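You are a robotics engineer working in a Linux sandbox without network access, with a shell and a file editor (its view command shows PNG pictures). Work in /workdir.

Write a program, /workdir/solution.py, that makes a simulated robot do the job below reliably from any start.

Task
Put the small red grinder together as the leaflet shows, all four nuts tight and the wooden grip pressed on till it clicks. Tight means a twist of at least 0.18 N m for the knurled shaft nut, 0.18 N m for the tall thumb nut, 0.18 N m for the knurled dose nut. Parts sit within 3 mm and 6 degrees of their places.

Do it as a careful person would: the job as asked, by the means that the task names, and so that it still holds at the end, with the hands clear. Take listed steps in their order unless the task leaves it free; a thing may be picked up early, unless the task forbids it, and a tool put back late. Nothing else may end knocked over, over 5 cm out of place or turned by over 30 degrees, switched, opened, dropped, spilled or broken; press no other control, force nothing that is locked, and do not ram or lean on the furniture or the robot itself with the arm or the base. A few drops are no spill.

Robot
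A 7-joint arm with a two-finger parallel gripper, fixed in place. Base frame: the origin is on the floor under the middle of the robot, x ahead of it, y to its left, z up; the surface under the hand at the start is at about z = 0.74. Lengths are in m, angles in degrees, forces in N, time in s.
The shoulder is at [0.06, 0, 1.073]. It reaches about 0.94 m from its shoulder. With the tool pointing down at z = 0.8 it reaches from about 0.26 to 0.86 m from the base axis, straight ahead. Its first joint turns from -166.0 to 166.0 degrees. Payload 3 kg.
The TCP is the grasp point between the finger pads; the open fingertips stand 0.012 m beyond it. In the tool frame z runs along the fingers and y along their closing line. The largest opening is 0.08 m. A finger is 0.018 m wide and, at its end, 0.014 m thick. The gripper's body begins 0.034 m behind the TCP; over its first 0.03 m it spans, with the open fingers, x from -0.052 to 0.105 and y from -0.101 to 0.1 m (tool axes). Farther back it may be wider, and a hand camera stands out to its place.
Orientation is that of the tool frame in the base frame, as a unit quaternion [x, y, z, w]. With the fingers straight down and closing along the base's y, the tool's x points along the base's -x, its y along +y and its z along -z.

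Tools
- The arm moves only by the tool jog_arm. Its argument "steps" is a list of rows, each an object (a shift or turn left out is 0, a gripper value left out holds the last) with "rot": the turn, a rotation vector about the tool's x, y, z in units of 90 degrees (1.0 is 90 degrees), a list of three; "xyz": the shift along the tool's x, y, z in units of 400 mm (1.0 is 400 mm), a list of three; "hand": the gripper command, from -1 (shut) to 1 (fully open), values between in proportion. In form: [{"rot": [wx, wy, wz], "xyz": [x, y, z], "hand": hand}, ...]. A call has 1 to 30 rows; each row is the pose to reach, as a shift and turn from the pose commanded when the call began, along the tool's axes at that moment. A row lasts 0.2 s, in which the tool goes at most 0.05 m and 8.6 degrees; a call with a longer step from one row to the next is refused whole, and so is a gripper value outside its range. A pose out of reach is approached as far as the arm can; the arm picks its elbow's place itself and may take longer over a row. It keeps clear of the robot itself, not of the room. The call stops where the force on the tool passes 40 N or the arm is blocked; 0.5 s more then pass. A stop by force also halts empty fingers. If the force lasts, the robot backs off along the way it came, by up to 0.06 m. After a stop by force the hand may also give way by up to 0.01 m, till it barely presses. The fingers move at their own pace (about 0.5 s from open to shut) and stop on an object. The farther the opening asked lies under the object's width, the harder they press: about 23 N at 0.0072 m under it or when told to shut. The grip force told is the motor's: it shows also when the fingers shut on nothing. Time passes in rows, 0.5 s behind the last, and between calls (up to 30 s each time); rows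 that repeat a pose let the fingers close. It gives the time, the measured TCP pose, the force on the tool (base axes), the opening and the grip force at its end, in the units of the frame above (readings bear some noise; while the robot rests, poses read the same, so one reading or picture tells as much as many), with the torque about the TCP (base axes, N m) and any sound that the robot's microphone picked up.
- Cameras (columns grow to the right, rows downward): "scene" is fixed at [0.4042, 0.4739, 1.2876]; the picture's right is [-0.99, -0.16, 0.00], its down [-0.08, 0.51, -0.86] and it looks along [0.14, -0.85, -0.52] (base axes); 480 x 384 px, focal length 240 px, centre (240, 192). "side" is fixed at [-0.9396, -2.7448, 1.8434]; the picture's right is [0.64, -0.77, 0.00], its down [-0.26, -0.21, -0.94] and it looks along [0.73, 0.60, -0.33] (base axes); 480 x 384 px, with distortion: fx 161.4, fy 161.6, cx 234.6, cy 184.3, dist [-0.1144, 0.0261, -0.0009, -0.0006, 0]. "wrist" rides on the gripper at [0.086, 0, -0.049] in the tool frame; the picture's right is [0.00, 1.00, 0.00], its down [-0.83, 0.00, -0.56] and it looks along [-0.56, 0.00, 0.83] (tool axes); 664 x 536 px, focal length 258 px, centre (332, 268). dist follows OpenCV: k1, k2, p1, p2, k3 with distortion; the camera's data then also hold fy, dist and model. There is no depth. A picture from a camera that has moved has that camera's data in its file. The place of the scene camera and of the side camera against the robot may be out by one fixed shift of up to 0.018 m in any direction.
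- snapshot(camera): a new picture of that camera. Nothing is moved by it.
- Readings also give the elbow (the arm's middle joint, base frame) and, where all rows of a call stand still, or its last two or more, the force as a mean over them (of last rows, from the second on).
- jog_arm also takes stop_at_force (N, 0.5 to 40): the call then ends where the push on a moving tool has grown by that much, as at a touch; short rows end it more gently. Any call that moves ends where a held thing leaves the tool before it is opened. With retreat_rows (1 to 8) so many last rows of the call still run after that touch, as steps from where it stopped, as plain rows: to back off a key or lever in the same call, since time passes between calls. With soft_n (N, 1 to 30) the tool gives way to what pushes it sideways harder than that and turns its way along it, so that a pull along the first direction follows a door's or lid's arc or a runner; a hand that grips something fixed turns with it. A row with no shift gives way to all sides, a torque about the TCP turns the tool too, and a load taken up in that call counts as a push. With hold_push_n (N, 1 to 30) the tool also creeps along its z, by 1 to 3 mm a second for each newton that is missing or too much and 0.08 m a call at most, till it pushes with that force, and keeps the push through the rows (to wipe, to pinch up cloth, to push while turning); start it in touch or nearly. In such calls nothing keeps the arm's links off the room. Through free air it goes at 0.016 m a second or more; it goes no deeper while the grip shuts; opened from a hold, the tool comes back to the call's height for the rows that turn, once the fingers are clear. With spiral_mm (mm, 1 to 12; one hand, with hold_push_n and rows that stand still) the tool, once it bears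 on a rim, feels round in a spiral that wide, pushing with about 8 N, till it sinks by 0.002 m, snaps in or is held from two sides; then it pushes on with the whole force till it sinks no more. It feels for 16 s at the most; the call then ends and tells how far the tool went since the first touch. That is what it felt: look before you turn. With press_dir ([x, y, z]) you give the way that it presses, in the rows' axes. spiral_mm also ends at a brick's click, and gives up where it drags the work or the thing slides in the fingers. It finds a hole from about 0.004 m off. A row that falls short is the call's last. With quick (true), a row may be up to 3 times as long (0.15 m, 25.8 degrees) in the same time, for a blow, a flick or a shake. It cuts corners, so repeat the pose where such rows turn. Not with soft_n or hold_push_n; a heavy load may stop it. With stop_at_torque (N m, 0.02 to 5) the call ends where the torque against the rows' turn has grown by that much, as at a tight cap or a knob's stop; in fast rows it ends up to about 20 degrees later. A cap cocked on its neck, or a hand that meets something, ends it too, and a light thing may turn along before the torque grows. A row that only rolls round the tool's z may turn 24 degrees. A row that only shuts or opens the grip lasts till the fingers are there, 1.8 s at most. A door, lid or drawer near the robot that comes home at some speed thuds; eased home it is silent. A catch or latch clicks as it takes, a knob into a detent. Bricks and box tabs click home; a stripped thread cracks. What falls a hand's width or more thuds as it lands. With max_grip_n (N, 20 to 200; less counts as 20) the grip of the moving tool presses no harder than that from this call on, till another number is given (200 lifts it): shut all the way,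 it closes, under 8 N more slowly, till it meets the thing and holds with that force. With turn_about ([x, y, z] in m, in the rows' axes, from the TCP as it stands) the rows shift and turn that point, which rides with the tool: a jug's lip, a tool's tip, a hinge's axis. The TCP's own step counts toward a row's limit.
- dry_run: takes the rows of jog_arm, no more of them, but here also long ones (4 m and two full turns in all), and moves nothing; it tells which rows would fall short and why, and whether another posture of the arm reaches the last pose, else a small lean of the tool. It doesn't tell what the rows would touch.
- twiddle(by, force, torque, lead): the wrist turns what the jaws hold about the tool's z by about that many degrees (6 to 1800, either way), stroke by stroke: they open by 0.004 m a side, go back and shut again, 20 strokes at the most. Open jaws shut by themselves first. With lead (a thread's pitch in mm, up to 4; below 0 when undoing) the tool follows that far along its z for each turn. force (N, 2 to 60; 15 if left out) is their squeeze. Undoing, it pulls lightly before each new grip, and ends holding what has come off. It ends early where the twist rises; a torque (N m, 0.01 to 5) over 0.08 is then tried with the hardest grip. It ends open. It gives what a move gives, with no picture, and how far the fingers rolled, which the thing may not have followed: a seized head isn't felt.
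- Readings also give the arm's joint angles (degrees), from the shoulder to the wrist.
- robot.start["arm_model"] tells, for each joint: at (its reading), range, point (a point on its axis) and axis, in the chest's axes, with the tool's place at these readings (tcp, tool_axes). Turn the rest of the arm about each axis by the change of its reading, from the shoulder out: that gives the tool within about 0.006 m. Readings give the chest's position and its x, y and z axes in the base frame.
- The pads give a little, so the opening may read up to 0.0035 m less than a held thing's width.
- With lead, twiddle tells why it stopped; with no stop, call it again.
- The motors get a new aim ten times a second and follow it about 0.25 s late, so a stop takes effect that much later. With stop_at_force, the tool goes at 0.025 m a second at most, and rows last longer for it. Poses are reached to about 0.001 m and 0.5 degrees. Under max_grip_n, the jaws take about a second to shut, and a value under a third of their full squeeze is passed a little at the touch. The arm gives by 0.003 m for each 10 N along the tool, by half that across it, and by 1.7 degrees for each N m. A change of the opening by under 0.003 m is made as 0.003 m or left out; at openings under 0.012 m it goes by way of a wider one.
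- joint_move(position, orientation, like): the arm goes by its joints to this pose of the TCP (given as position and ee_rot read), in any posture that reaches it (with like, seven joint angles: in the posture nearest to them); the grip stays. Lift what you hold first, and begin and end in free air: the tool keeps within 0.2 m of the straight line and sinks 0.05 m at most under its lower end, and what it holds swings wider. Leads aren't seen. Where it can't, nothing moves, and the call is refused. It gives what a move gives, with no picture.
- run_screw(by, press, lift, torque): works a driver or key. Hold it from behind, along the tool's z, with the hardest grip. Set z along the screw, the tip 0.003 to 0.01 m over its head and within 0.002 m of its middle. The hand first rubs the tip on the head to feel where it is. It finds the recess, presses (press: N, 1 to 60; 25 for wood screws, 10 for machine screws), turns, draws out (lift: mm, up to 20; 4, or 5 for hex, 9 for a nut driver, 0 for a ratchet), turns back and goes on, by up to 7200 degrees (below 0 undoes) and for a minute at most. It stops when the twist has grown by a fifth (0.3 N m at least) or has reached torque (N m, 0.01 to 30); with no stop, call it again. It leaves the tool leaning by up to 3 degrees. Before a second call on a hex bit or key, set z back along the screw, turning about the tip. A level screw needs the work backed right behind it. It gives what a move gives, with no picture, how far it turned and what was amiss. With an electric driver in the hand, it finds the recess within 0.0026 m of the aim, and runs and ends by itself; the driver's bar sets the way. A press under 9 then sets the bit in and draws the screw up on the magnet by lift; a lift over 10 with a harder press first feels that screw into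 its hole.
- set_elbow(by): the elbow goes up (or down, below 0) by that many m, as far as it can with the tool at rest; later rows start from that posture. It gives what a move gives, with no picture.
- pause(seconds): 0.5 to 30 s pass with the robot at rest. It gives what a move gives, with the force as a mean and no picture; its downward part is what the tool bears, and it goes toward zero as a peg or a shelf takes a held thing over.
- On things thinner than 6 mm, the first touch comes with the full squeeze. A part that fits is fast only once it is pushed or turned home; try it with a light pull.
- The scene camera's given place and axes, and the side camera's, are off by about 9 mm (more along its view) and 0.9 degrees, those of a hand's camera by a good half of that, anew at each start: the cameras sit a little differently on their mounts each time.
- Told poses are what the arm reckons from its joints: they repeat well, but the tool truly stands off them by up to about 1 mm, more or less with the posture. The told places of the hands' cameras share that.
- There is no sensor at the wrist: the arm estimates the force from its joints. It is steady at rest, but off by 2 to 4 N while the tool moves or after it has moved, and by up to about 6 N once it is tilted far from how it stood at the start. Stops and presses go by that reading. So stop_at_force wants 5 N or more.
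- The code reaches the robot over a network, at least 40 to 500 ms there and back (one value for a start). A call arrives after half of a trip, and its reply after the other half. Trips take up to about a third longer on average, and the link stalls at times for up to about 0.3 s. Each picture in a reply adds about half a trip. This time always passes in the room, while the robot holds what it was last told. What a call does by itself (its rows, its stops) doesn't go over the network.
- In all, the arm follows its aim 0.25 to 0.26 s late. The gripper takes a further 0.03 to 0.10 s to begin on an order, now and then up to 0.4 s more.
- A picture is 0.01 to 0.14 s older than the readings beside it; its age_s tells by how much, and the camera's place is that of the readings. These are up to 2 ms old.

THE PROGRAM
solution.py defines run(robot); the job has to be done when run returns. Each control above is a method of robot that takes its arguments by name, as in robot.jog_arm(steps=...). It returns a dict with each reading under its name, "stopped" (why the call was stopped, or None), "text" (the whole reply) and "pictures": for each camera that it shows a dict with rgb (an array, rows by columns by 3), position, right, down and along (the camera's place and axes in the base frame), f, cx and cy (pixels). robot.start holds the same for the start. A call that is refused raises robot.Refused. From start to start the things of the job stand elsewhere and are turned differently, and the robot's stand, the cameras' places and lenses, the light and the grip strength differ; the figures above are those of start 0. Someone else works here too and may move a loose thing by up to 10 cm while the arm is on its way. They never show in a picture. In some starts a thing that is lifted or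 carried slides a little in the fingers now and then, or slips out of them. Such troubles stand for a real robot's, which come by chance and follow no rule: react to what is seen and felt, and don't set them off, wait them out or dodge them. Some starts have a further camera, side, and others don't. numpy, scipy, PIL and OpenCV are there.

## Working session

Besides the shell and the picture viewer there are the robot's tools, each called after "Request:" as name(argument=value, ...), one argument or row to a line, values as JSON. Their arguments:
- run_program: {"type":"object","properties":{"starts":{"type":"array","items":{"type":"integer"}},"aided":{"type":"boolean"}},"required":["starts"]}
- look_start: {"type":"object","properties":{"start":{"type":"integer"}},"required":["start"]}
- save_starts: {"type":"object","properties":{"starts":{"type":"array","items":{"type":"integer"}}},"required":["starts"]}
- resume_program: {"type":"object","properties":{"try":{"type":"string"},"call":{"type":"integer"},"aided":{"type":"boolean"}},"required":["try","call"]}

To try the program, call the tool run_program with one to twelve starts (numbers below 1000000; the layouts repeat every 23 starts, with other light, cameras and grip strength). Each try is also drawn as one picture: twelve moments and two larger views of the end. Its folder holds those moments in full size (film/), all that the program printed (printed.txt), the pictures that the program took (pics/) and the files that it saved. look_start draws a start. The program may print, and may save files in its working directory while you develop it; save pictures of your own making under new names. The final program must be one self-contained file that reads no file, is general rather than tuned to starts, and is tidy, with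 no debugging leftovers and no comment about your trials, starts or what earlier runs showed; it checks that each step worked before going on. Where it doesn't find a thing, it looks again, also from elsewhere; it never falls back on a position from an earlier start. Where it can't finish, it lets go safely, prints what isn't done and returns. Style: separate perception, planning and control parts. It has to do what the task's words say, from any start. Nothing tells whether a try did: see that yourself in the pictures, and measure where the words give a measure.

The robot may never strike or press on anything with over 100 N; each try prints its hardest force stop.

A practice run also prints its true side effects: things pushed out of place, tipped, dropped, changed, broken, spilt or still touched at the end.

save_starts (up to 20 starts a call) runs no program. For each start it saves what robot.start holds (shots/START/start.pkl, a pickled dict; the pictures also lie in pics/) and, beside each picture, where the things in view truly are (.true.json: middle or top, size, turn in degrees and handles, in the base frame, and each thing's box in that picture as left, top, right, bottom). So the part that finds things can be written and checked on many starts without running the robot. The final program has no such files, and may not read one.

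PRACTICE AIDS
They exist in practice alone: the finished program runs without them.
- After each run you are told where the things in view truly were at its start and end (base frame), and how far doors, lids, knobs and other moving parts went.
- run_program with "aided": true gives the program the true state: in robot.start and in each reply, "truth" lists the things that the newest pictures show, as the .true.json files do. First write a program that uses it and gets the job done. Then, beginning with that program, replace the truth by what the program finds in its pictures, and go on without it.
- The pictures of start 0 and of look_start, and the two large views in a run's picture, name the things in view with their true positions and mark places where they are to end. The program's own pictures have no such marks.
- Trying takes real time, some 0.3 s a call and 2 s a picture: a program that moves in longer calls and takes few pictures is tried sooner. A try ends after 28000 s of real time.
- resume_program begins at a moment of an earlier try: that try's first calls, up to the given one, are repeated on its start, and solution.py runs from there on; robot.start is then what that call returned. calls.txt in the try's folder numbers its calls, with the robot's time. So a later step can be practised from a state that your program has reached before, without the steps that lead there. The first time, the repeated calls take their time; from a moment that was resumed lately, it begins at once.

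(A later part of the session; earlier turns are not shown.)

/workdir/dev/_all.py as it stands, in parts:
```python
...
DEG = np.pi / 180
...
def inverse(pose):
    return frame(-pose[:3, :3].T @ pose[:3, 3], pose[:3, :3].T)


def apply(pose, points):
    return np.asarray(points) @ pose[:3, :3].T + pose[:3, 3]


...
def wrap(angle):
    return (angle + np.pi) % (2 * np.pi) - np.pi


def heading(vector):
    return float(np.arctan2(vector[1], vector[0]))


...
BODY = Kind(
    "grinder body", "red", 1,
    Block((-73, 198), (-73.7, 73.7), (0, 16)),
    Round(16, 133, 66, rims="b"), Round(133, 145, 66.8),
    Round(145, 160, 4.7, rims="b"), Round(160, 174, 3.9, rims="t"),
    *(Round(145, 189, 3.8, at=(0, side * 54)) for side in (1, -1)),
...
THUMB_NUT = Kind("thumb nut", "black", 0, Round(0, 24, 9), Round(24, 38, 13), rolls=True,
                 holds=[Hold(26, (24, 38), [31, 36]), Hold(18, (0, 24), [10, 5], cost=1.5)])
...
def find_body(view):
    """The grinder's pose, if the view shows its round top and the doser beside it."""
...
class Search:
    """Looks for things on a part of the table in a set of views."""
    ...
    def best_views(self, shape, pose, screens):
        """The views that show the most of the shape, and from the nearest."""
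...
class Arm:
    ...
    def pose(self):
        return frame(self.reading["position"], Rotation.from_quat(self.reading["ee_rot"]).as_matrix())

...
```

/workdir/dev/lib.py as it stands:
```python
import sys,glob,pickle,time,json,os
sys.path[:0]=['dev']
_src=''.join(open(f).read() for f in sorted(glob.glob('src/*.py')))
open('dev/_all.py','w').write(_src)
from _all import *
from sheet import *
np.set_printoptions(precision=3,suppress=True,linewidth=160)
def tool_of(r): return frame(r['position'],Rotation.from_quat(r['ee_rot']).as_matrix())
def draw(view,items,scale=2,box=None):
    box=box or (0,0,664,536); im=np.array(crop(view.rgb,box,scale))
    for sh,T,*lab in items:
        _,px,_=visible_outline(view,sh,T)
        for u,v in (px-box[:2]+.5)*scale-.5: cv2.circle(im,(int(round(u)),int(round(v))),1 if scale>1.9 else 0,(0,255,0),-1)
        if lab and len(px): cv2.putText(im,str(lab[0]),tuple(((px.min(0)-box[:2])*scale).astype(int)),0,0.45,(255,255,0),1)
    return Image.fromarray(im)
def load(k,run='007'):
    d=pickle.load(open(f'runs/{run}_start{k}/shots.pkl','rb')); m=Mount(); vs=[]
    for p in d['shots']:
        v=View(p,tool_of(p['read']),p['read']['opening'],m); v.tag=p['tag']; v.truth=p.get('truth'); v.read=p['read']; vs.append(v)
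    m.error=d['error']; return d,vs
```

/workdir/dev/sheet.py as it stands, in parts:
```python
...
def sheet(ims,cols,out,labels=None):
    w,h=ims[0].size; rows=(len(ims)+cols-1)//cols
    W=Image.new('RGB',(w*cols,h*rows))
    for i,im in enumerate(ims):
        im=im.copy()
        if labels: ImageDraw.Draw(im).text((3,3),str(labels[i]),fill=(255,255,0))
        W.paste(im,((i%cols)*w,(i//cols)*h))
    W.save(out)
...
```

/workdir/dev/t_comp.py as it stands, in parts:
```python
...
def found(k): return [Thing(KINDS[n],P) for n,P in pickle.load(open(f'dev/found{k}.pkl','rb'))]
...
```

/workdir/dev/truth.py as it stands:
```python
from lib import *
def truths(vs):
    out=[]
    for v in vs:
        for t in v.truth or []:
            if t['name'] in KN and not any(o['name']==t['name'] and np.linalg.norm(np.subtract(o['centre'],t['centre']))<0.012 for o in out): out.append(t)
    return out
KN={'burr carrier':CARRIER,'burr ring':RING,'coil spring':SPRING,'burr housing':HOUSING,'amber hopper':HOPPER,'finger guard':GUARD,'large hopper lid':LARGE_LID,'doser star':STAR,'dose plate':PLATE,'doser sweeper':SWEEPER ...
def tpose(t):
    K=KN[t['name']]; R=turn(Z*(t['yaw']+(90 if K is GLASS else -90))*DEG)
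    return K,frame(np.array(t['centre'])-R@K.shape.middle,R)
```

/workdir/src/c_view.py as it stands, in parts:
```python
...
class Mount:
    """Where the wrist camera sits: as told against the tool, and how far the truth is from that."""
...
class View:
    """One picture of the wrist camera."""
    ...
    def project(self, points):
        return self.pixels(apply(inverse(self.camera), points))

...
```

```bash
cd /workdir && cat dev/t_false.py dev/t_find.py dev/t_comp.py dev/t_body.py dev/arm0.py dev/sheet.py; ls runs shots
```

```text
from truth import *
ORDER=[TRAY,LARGE_LID,HOPPER,GLASS,SMALL_LID,HOUSING,RACK,STAND,GUARD,PLATE,CARRIER,RING,STAR,SWEEPER,SHAFT_NUT,DOSE_NUT,THUMB_NUT,THUMB_NUT,GRIP,SPRING,SPRING]
for k in map(int,sys.argv[1:]):
    d,vs=load(k); body=d['body']; use=[v for v in vs if v.tag!='search']
    known=[Thing(BODY,body)]+find_easels(body,use); S=Search(body,use); line=[]
    for i,K in enumerate(ORDER):
        tl=(0,85,180) if K.rolls else (0,)
        sc,P=S.find(K,known,tl); known.append(Thing(K,P))
        if ORDER[i+1:i+2]!=[K]:
            s2,P2=S.find(K,known,tl)
            if s2>0.2 or sc<0.5: line.append(f"{K.name} {sc:.2f}>{s2:.2f}"+(f"@{np.round(apply(inverse(body),P2[:3,3])[:2]*1000).astype(int)}" if s2>.2 else ''))
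    print(k,' | '.join(line))
    pickle.dump([(t.kind.name,t.pose) for t in known],open(f'dev/found{k}.pkl','wb'))
from truth import *
ORDER=[TRAY,LARGE_LID,HOPPER,GLASS,SMALL_LID,HOUSING,RACK,STAND,GUARD,PLATE,CARRIER,RING,STAR,SWEEPER,SHAFT_NUT,DOSE_NUT,THUMB_NUT,THUMB_NUT,GRIP,SPRING,SPRING]
ims=[]
for k in map(int,sys.argv[1:]):
    d,vs=load(k); T=truths(vs); body=d['body']; t0=time.time(); use=[v for v in vs if v.tag!='search']
    known=[Thing(BODY,body)]+find_easels(body,use); S=Search(body,use); line=[]
    print(k,'easels',[(np.round(apply(inverse(body),e.pose[:3,3])[:2]*1000),round(heading((inverse(body)@e.pose)[:3,0])/DEG)) for e in known[1:]],round(time.time()-t0,1))
    for K in ORDER:
        sc,P=S.find(K,known,(0,85,180) if K.rolls else (0,))
        th=Thing(K,P) if P is not None else None
        if th: known.append(th)
        e=[np.linalg.norm(th.middle-t['centre'])*1000 for t in T if KN[t['name']] is K and th]
        line.append(f"{K.name.replace(' ','')[-6:]} {sc:.2f}"+(f"/{min(e):.0f}" if e else '')+(f" t{np.degrees(np.arccos(P[2,2])):.0f}" if th and P[2,2]<.998 else ''))
    print('  ',' | '.join(line),round(time.time()-t0,1))
    pickle.dump([(t.kind.name,t.pose) for t in known],open(f'dev/found{k}.pkl','wb'))
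from truth import *
import _all
from collections import defaultdict
KINDS={k.name:k for k in vars(_all).values() if isinstance(k,Kind)}
def found(k): return [Thing(KINDS[n],P) for n,P in pickle.load(open(f'dev/found{k}.pkl','rb'))]
def comps(kind,pose,views,body,screens):
    E,I,O,C=[],[],[],[]
    for v in views:
        E.append(support(kind.shape,pose,v,screens)); tint=v.tint(kind.tint,body)/255; sil=v.paint(np.zeros_like(v.clear),kind.shape,pose); free=v.uncovered(screens)>0
        I.append(tint[(sil>0)&free]); O.append(tint[(cv2.dilate(sil,np.ones((7,7)))>sil)&free])
        _,px,_=visible_outline(v,kind.shape,pose,screens,1.0); m=np.zeros_like(sil); px=np.round(px).astype(int); m[px[:,1],px[:,0]]=1
        m=(sil>cv2.dilate(m,np.ones((3,3))))&free; C.append(np.linalg.norm(v.grain[m],axis=1))
    return [np.concatenate(x).mean() if len(np.concatenate(x)) else 0 for x in (E,I,O,C)]
if __name__=='__main__':
  R=defaultdict(list)
  for k in range(12):
    d,vs=load(k); body=d['body']; use=[v for v in vs if v.tag!='search']; S=Search(body,use); F=found(k)
    for th in F[3:]:
        others=[t for t in F if t is not th]; scr=[(t.shape,t.pose) for t in others if t.shape.high[2]>25*MM]
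        R[th.kind.name].append(comps(th.kind,th.pose,S.best_views(th.shape,th.pose,scr),body,scr))
        for K,tl in {RING:[(CARRIER,0),(THUMB_NUT,85),(THUMB_NUT,180)],CARRIER:[(RING,0),(SWEEPER,0)],STAR:[(SWEEPER,0),(THUMB_NUT,180)],SWEEPER:[(STAR,0)],LARGE_LID:[(TRAY,0)],SHAFT_NUT:[(PLATE,0)]}.get(th.kind,[]):
            sc,P=S.examine(K,K.resting(tl),np.r_[th.middle[:2],TABLE],others)
            if P is not None: R[f'  {K.name[-7:]}{tl} on {th.kind.name[-7:]}'].append(comps(K,P,S.best_views(K.shape,P,scr),body,scr))
  np.set_printoptions(precision=2)
  for n,a in R.items(): print(f'{n:26s}',*[c+str(np.percentile(np.array(a)[:,i],[0,50,100])) for i,c in enumerate('EIOC')])
from lib import *
ims=[]
for k in range(12):
    s=pickle.load(open(f'shots/{k}/start.pkl','rb'))
    v=View(s['pictures']['wrist'],tool_of(s),s['opening'],Mount())
    t=time.time(); sc,T=find_body(v)
    print(k,round(sc,2),T[:3,3],round(heading(T[:3,0])/DEG,1),round(time.time()-t,2))
    ims.append(draw(v,[(BODY,T)],1).resize((498,402)))
sheet(ims,4,'v/a.png',range(12))
import pickle,time
np.set_printoptions(precision=2,suppress=True,linewidth=160)
def down(az,tilt=0): return turn(Z*az*DEG)@turn(-Y*tilt*DEG)@np.diag([-1.,1,-1])
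class A:
    def __init__(s,robot):
        s.r=robot; s.last=robot.start; s.cmd=s.meas(); s.shots=[]
    def meas(s): return frame(s.last['position'],Rotation.from_quat(s.last['ee_rot']).as_matrix())
    def rep(s,tag):
        l=s.last; m=s.meas()
        extra=[x for x in l['text'].split('\n') if x.split(':')[0] not in('time','position','ee_rot','force','ft_torque','opening','grasp_force','joint angles','elbow','chest position','chest axes',"joints allow a turn about the tool's z of")]
        print(f"{tag} t={l['time']} z={m[2,3]*1000-740:.1f} err={(m[:3,3]-s.cmd[:3,3])*1000} rot={turn_vector(m[:3,:3]@s.cmd[:3,:3].T)/DEG} F={l['force']} M={l['ft_torque']} o={l['opening']*1000:.1f} g={l['grasp_force']}",extra or '')
    def jm(s,p,R,like=None,tag=None):
        kw={} if like is None else {'like':list(map(float,like))}
        s.last=s.r.joint_move(position=[float(v) for v in p],orientation=Rotation.from_matrix(R).as_quat().tolist(),**kw); s.cmd=frame(p,R)
        if tag: s.rep(tag)
    def go(s,p=None,R=None,step=0.04,hold=0,hand=None,tag=None,**kw):
        T=frame(s.cmd[:3,3] if p is None else p,s.cmd[:3,:3] if R is None else R)
        d=inverse(s.cmd)@T; v=turn_vector(d); n=int(max(1,np.ceil(np.linalg.norm(d[:3,3])/step),np.ceil(np.linalg.norm(v)/(8*DEG))))
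        rows=[{'xyz':(d[:3,3]*min(k,n)/n/0.4).tolist(),'rot':(v*min(k,n)/n/(np.pi/2)).tolist()} for k in range(1,n+1+hold)]
        if hand is not None:
            for r in rows: r['hand']=hand/40-1
        s.last=s.r.jog_arm(steps=rows,**kw); s.cmd=T
        if tag: s.rep(tag)
        if s.last['stopped']: s.cmd=s.meas()
    def by(s,d,**kw): s.go(s.cmd[:3,3]+np.array(d)*MM,**kw)
    def sync(s): s.cmd=s.meas()
    def snap(s,tag=''):
        r=s.r.snapshot(camera='wrist'); p=dict(r['pictures']['wrist']); p['tag']=tag
        p['read']={k:v for k,v in s.last.items() if k not in('pictures','arm_model')}; p['truth']=r.get('truth')
        s.shots.append(p); pickle.dump(s.shots,open('shots.pkl','wb')); return p
    def truth(s,name):
        for t in s.shots[-1]['truth'] if s.shots else s.r.start['truth']:
            if name in t['name']:
                print('   truth',t['name'],apply(inverse(BODY),t['centre'])*1000,'yaw',t['yaw']-135,'tilt',t['tilt'],t['size'])
    def fly(s,p,R,h=1.0):
        c=s.cmd[:3,3]
        if c[2]<h: s.go([c[0],c[1],h])
        s.jm([p[0],p[1],h],R); s.go([p[0],p[1],p[2]+0.02]); s.go(p,step=0.01)
BODY=frame([0.5265,-0.2865,0.74],turn(Z*134.9*DEG))
def B(x,y,z): return apply(BODY,np.array([x,y,z])*MM)
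def W(x,y,z): return np.array([x,y,z+740])*MM
import pickle,sys,numpy as np
from PIL import Image, ImageDraw
def sheet(ims,cols,out,labels=None):
    w,h=ims[0].size; rows=(len(ims)+cols-1)//cols
    W=Image.new('RGB',(w*cols,h*rows))
    for i,im in enumerate(ims):
        im=im.copy()
        if labels: ImageDraw.Draw(im).text((3,3),str(labels[i]),fill=(255,255,0))
        W.paste(im,((i%cols)*w,(i//cols)*h))
    W.save(out)
def crop(rgb,box,scale):
    im=Image.fromarray(rgb).crop(box); return im.resize((int(im.width*scale),int(im.height*scale)),Image.BICUBIC)
runs:
002_start1
003_start0
004_start0
005_start0
006_start0
007_start0
007_start1
007_start10
007_start11
007_start2
007_start3
007_start4
007_start5
007_start6
007_start7
007_start8
007_start9

shots:
0
1
10
11
2
3
4
5
6
7
8
9
```

View /workdir/start0/pics/000_scene.png

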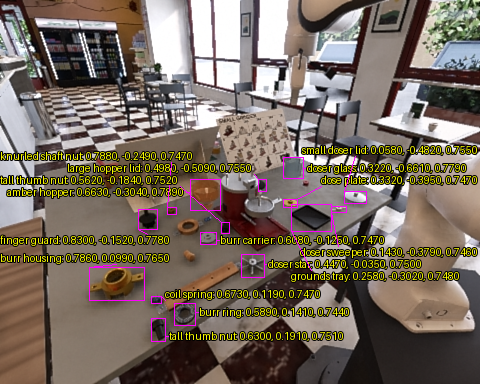

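```bash
cd /workdir && cat > dev/t_body.py <<'EOF'
from lib import *
for k in range(12):
    d,vs=load(k); vs[0].mount.error=np.eye(4)
    s=pickle.load(open(f'shots/{k}/start.pkl','rb'))
    v=View(s['pictures']['wrist'],tool_of(s),s['opening'],Mount())
    out=[]
    for w in [v]+[w for w in vs if w.tag=='search']:
        t=time.time(); T=find_body(w)
        out.append(None if T is None else (np.round((T[:3,3]-d['body'][:3,3])*1000).tolist(),round(wrap(heading(T[:3,0])-heading(d['body'][:3,0]))/DEG,1),round(time.time()-t,1)))
    print(k,out)
EOF
python3 dev/t_body.py
```

```text
0 [([0.0, -3.0, -2.0], -0.3, 0.4)]
1 [([8.0, -6.0, -11.0], -0.8, 0.3)]
2 [([0.0, -2.0, -2.0], 0.1, 0.3)]
3 [([-3.0, 4.0, 1.0], -0.2, 0.4)]
4 [None, ([3.0, 1.0, -4.0], 1.8, 0.4)]
5 [None, None, ([-1.0, -4.0, 0.0], 0.4, 0.4)]
6 [([4.0, 8.0, -13.0], 0.5, 0.4)]
7 [None, None, None, ([-1.0, 2.0, -9.0], -0.2, 0.4), None]
8 [([-9.0, 2.0, 6.0], 0.0, 0.3)]
9 [([4.0, -1.0, 6.0], 0.2, 0.3)]
10 [([5.0, 1.0, -3.0], 0.5, 0.3)]
11 [([0.0, 3.0, -0.0], -0.2, 0.3)]
```

```bash
cd /workdir && (python3 dev/t_false.py 0 1 2 3 4 5 > v/f1.txt 2>&1 & sleep 2; python3 dev/t_false.py 6 7 8 9 10 11 > v/f2.txt 2>&1; wait); cat v/f1.txt v/f2.txt
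```

```text
0 grounds tray 1.16>0.46@[-128  175] | small lid 0.94>0.23@[  38 -165] | dose plate 1.08>0.24@[-158 -211] | burr carrier 0.92>0.24@[205 337] | burr ring 0.94>0.41@[-11 385] | sweeper 0.78>0.23@[ 210 -385] | thumb nut 0.65>0.30@[ 32 -85]
1 grounds tray 1.13>0.43@[-78 163] | small lid 0.88>0.23@[242 310] | burr carrier 0.54>0.24@[ 75 214] | burr ring 0.58>0.40@[ 224 -471] | thumb nut 0.59>0.26@[ 137 -130]
2 grounds tray 0.99>0.39@[-80 187] | burr carrier 0.65>0.27@[ 152 -207] | burr ring 0.82>0.31@[ 50 344]
3 grounds tray 1.10>0.42@[-47 205] | burr carrier 0.69>0.24@[186 356] | burr ring 0.79>0.27@[180 351] | thumb nut 0.63>0.28@[ -66 -146]
4 grounds tray 0.99>0.40@[-21 178] | burr carrier 0.77>0.28@[138 274] | burr ring 0.86>0.45@[107 367]
5 grounds tray 1.04>0.39@[-53 168] | small lid 0.79>0.28@[244 -57] | dose plate 1.12>0.22@[ 176 -508] | burr carrier 0.75>0.25@[153 378] | burr ring 0.65>0.38@[151 377] | thumb nut 0.69>0.32@[-140    3]
6 grounds tray 1.03>0.31@[-111   26] | small lid 0.90>0.29@[242 -20] | burr carrier 0.74>0.30@[-53 146] | burr ring 0.59>0.24@[ 72 143] | thumb nut 0.36>0.19
7 grounds tray 1.05>0.40@[-51 153] | dose plate 1.00>0.25@[-173 -175] | burr carrier 0.73>0.28@[235 377] | burr ring 0.79>0.32@[257  52] | sweeper 0.67>0.21@[247  64] | thumb nut 0.72>0.25@[-174 -235]
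8 grounds tray 1.04>0.41@[-45 276] | small lid 0.93>0.22@[-142 -316] | burr carrier 0.57>0.25@[-56 124] | burr ring 0.85>0.40@[  98 -285] | sweeper 0.75>0.20@[ 209 -154] | thumb nut 0.64>0.27@[-139   35]
9 grounds tray 0.96>0.33@[ -1 191] | burr carrier 0.78>0.29@[-69  96] | burr ring 0.60>0.41@[ 199 -468] | thumb nut 0.42>0.47@[-50  99]
10 grounds tray 0.97>0.39@[-60 194] | burr carrier 0.57>0.22@[180 261] | burr ring 0.52>0.31@[  52 -262] | thumb nut 0.66>0.36@[ 137 -174]
11 grounds tray 0.96>0.43@[-84 183] | burr carrier 0.66>0.30@[133 334] | burr ring 0.76>0.29@[ 141 -177] | thumb nut 0.63>0.39@[  87 -367]
```

```bash
cd /workdir && cat > dev/t.py <<'EOF'
from t_comp import *
k=int(sys.argv[1]); d,vs=load(k); body=d['body']; F=found(k); T=truths(vs)
for t in T:
    if 'thumb' in t['name']: print('truth',apply(inverse(body),t['centre'])*1000,t['tilt'])
use=[v for v in vs if v.tag!='search']; S=Search(body,use); ims=[]
for th in F:
    if th.kind is THUMB_NUT:
        print(apply(inverse(body),th.middle)*1000,np.degrees(np.arccos(th.pose[2,2])))
        for v in S.best_views(th.shape,th.pose,[(BODY.shape,body)]):
            u,w=v.project(th.middle).astype(int); ims.append(draw(v,[(th.shape,th.pose)],3,(u-45,w-45,u+45,w+45)))
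sheet(ims,3,'v/a.png')
EOF
python3 dev/t.py 9
```

```text
truth [263.246  74.586  13.   ] 90
truth [ 259.574 -183.458   13.   ] 90
[ 258.861 -184.051   12.81 ] 88.13996500638083
[263.712  74.509  12.415] 89.9655196060777
```

View /workdir/v/a.png

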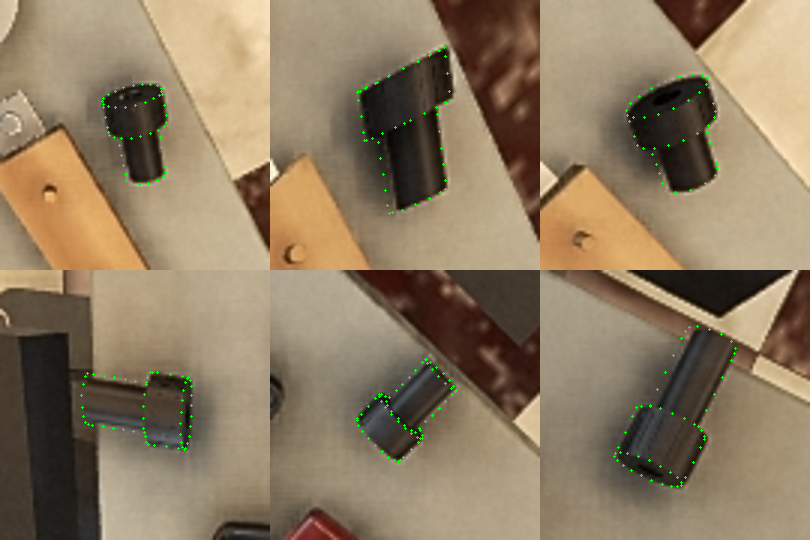

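```bash
cd /workdir && df -h /workdir | tail -1; du -sh runs/006_start0 runs/007_start0; ls runs/006_start0 runs/006_start0/pics | head -30; head -12 runs/006_start0/calls.txt | cut -c1-200; cat runs/006_start0/printed.txt | cut -c1-260 | tail -32; python3 - <<'EOF'
import pickle,numpy as np
s=pickle.load(open('shots/0/start.pkl','rb')); print(s.keys()); print(s['arm_model']); print(s['text'][:1500])
EOF
```

```text
/dev/vda        252G  2.0G   80G   3% /
30M	runs/006_start0
30M	runs/007_start0
runs/006_start0:
calls.txt
film
film.png
pics
printed.txt
shots.pkl
solution.py

runs/006_start0/pics:
000_scene.json
000_scene.png
000_side.json
000_side.png
000_wrist.json
000_wrist.png
019_wrist.json
019_wrist.png
025_wrist.json
025_wrist.png
027_wrist.json
027_wrist.png
032_wrist.json
032_wrist.png
042_wrist.json
042_wrist.png
048_wrist.json
048_wrist.png
050_wrist.json
050_wrist.png
1 2.5 s joint_move
2 4.3 s jog_arm
3 6.1 s jog_arm
4 7.3 s pause
5 8.1 s jog_arm
6 8.9 s jog_arm
7 9.7 s jog_arm
8 10.6 s jog_arm
9 11.4 s jog_arm
10 12.2 s jog_arm
11 13.0 s jog_arm
12 13.8 s jog_arm
   truth burr ring [ 258.7  -344.62    4.  ] yaw -90.0 tilt 0 [0.05, 0.05, 0.009]
   truth coil spring [ -30.9 -123.8    7. ] yaw 1.0 tilt 90 [0.014, 0.014, 0.022]
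   truth coil spring [ 183.82 -390.      7.  ] yaw -205.0 tilt 90 [0.014, 0.014, 0.022]
insert t=50.8 z=165.6 err=[0.3 0.5 1.6] rot=[-0.11  0.04  0.08] F=[0.8, -0.6, -0.3] M=[0.03, 0.2, -0.03] o=34.0 g=0.0 ['stops so far: 1, the hardest at 116 N', "stopped in row 1: the force on the tool changed by as much as was asked; the commanded pose now lie
   truth burr ring [ 258.7  -344.62    4.  ] yaw -90.0 tilt 0 [0.05, 0.05, 0.009]
   truth coil spring [ -30.9 -123.8    7. ] yaw 1.0 tilt 90 [0.014, 0.014, 0.022]
   truth coil spring [ 183.82 -390.      7.  ] yaw -205.0 tilt 90 [0.014, 0.014, 0.022]
open t=56.6 z=165.5 err=[-0.1 -0.2 -0.1] rot=[0. 0. 0.] F=[-0.3, -0.8, -0.5] M=[0.01, 0.18, -0.05] o=50.2 g=0.1 ['mean force: [-0.33, -0.74, -0.5]', 'stops so far: 1, the hardest at 116 N']
up t=57.7 z=205.6 err=[ 0.2 -0.5  0. ] rot=[0. 0. 0.] F=[-0.6, 0.7, -1.4] M=[0.1, 0.13, -0.14] o=60.1 g=0.1 ['stops so far: 1, the hardest at 116 N']
   truth burr ring [ 258.7  -344.62    4.  ] yaw -90.0 tilt 0 [0.05, 0.05, 0.009]
   truth coil spring [ -30.9 -123.8    7. ] yaw 1.0 tilt 90 [0.014, 0.014, 0.022]
   truth coil spring [ 183.82 -390.      7.  ] yaw -205.0 tilt 90 [0.014, 0.014, 0.022]
nut t=65.9 z=16.2 err=[0.3 0.  0.2] rot=[-0.11  0.02  0.08] F=[1.3, 0.5, 2.7] M=[-0.01, 0.15, -0.07] o=45.9 g=0.0 ['stops so far: 1, the hardest at 116 N']
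shut t=67.4 z=15.7 err=[ 0.   0.3 -0.3] rot=[-0.09  0.13  0.08] F=[0.9, 1.0, 1.5] M=[0.0, 0.07, -0.09] o=27.4 g=22.8 ['mean force: [0.93, 0.9, 1.57]', 'stops so far: 1, the hardest at 116 N']
lift t=68.4 z=56.2 err=[-0.2  0.4  0.2] rot=[-0.07  0.25  0.08] F=[0.6, -0.3, -1.6] M=[0.06, 0.23, -0.13] o=27.4 g=22.7 ['stops so far: 1, the hardest at 116 N']
   truth knurled shaft nut [-158.02 -211.7    47.  ] yaw -89.0 tilt 0 [0.03, 0.03, 0.014]
above t=75.3 z=194.4 err=[0.2 0.4 0.4] rot=[-0.21  0.09  0.23] F=[0.8, 0.8, 1.2] M=[-0.07, 0.07, -0.13] o=27.4 g=22.8 ['stops so far: 1, the hardest at 116 N']
   truth knurled shaft nut [  0.    -0.71 186.  ] yaw -113.0 tilt 0 [0.03, 0.03, 0.014]
insert t=76.9 z=185.1 err=[ 0.   0.3 10.1] rot=[-0.21  0.09  0.23] F=[2.7, 1.4, 1.3] M=[-0.04, 0.32, -0.11] o=27.4 g=22.8 ['stops so far: 1, the hardest at 116 N', "stopped in row 1: the force on the tool changed by as much as was asked; the commanded pose now
   truth knurled shaft nut [  0.    -0.71 176.  ] yaw -113.0 tilt 0 [0.03, 0.03, 0.014]
twiddle t=137.2 z=182.7 err=[ 0.1 -0.3 -2.4] rot=[  0.14  -0.12 -91.07] F=[-1.0, -1.1, 2.0] M=[0.05, 0.15, 0.02] o=42.6 g=0.0 ['mean force: [-0.97, -1.12, 2.08]', 'stops so far: 1, the hardest at 116 N', 'fingers rolled: 990.0', 'strokes: 7']
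[-8.7, 12.9, -23.0, 127.1, 7.8, 41.4, 98.9] {'stopped': None, 'time': 137.2, 'position': [0.5266, -0.2865, 0.9227], 'ee_rot': [0.927, 0.376, 0.0, -0.001], 'force': [-1.0, -1.1, 2.0], 'mean force': [-0.97, -1.12, 2.08], 'ft_torque': [0.05, 0.15, 0.02], 'opening
   truth knurled shaft nut [  0.    -0.71 173.  ] yaw -23.0 tilt 0 [0.03, 0.03, 0.014]
twiddle t=206.0 z=179.1 err=[ 0.   0.  -3.6] rot=[-0.83  0.53 -1.59] F=[1.1, -0.6, -0.3] M=[0.23, 0.28, -0.21] o=42.6 g=0.2 ['mean force: [1.01, -0.62, -0.38]', 'stops so far: 1, the hardest at 116 N', 'fingers rolled: 1080.0', 'strokes: 7']
[-5.1, 13.7, -26.4, 127.1, 7.8, 41.0, 100.6] 
   truth knurled shaft nut [  0.    -0.71 169.  ] yaw -25.0 tilt 0 [0.03, 0.03, 0.014]
twiddle t=260.8 z=177.1 err=[ 0.1  0.3 -2. ] rot=[  0.19   1.33 104.43] F=[1.1, 0.8, -1.9] M=[-0.09, 0.2, 0.07] o=42.6 g=0.1 ['mean force: [0.98, 0.78, -1.74]', 'stops so far: 1, the hardest at 116 N', 'fingers rolled: 660.0', 'strokes: 6', 'stopped: the twist
[-16.8, 12.6, -14.6, 127.9, 3.4, 39.2, -0.6] 
   truth knurled shaft nut [  0.    -0.71 167.  ] yaw 37.0 tilt 0 [0.03, 0.03, 0.014]
twiddle t=272.1 z=177.1 err=[0. 0. 0.] rot=[ 0.45 -0.49  0.59] F=[-0.3, 0.5, 1.0] M=[0.1, -0.02, -0.03] o=42.6 g=0.1 ['mean force: [-0.31, 0.49, 1.01]', 'stops so far: 1, the hardest at 116 N', 'fingers rolled: 0.0', 'strokes: 2', 'stopped: the twist at the wr
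[-17.1, 12.6, -14.3, 127.9, 4.3, 39.2, -2.0] 
   truth knurled shaft nut [  0.    -0.71 167.  ] yaw 37.0 tilt 0 [0.03, 0.03, 0.014]
dict_keys(['stopped', 'text', 'time', 'position', 'ee_rot', 'force', 'ft_torque', 'opening', 'grasp_force', 'joint angles', 'elbow', 'chest position', 'chest axes', 'pictures', 'arm_model'])
{'at': [1.11, -26.7, -40.07, 125.02, -17.24, 76.66, -31.73], 'range': [[-164.0, 164.0], [-99.0, 99.0], [-164.0, 164.0], [6.0, 174.0], [-164.0, 164.0], [-33.0, 179.0], [-209.0, 119.0]], 'point': [[0.06, 0.0, 0.0], [0.06, 0.0, 0.0], [-0.082, -0.0028, 0.2823], [-0.0246, -0.0548, 0.3107], [0.2959, -0.2815, 0.2986], [0.2959, -0.2815, 0.2986], [0.3708, -0.3277, 0.1916]], 'axis': [[0.0, 0.0, 1.0], [-0.0194, 0.9998, 0.0], [-0.4493, -0.0087, 0.8933], [0.5601, 0.7763, 0.2893], [0.8278, -0.5112, -0.231], [0.5256, 0.8507, 0.0009], [0.0002, 0.0009, -1.0]], 'slides': [False, False, False, False, False, False, False], 'tcp': [0.3708, -0.3276, 0.0916], 'tool_axes': [[-1.0, -0.0003, -0.0002], [-0.0003, 1.0, 0.0009], [0.0002, 0.0009, -1.0]]}
time: 0.0
position: [0.3709, -0.3277, 1.1646]
ee_rot: [0.0, 1.0, 0.001, 0.0]
force: [0.0, 0.0, 0.0]
ft_torque: [0.0, 0.0, 0.0]
opening: 0.0799
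grasp_force: 0.1
joint angles: [1.1, -26.7, -40.1, 125.0, -17.2, 76.7, -31.7]
elbow: [-0.0251, -0.0551, 1.3839]
chest position: [0.0001, 0.0001, 1.073]
chest axes: [[1.0, 0.0002, 0.0], [-0.0002, 1.0, 0.0], [0.0, 0.0, 1.0]]
```

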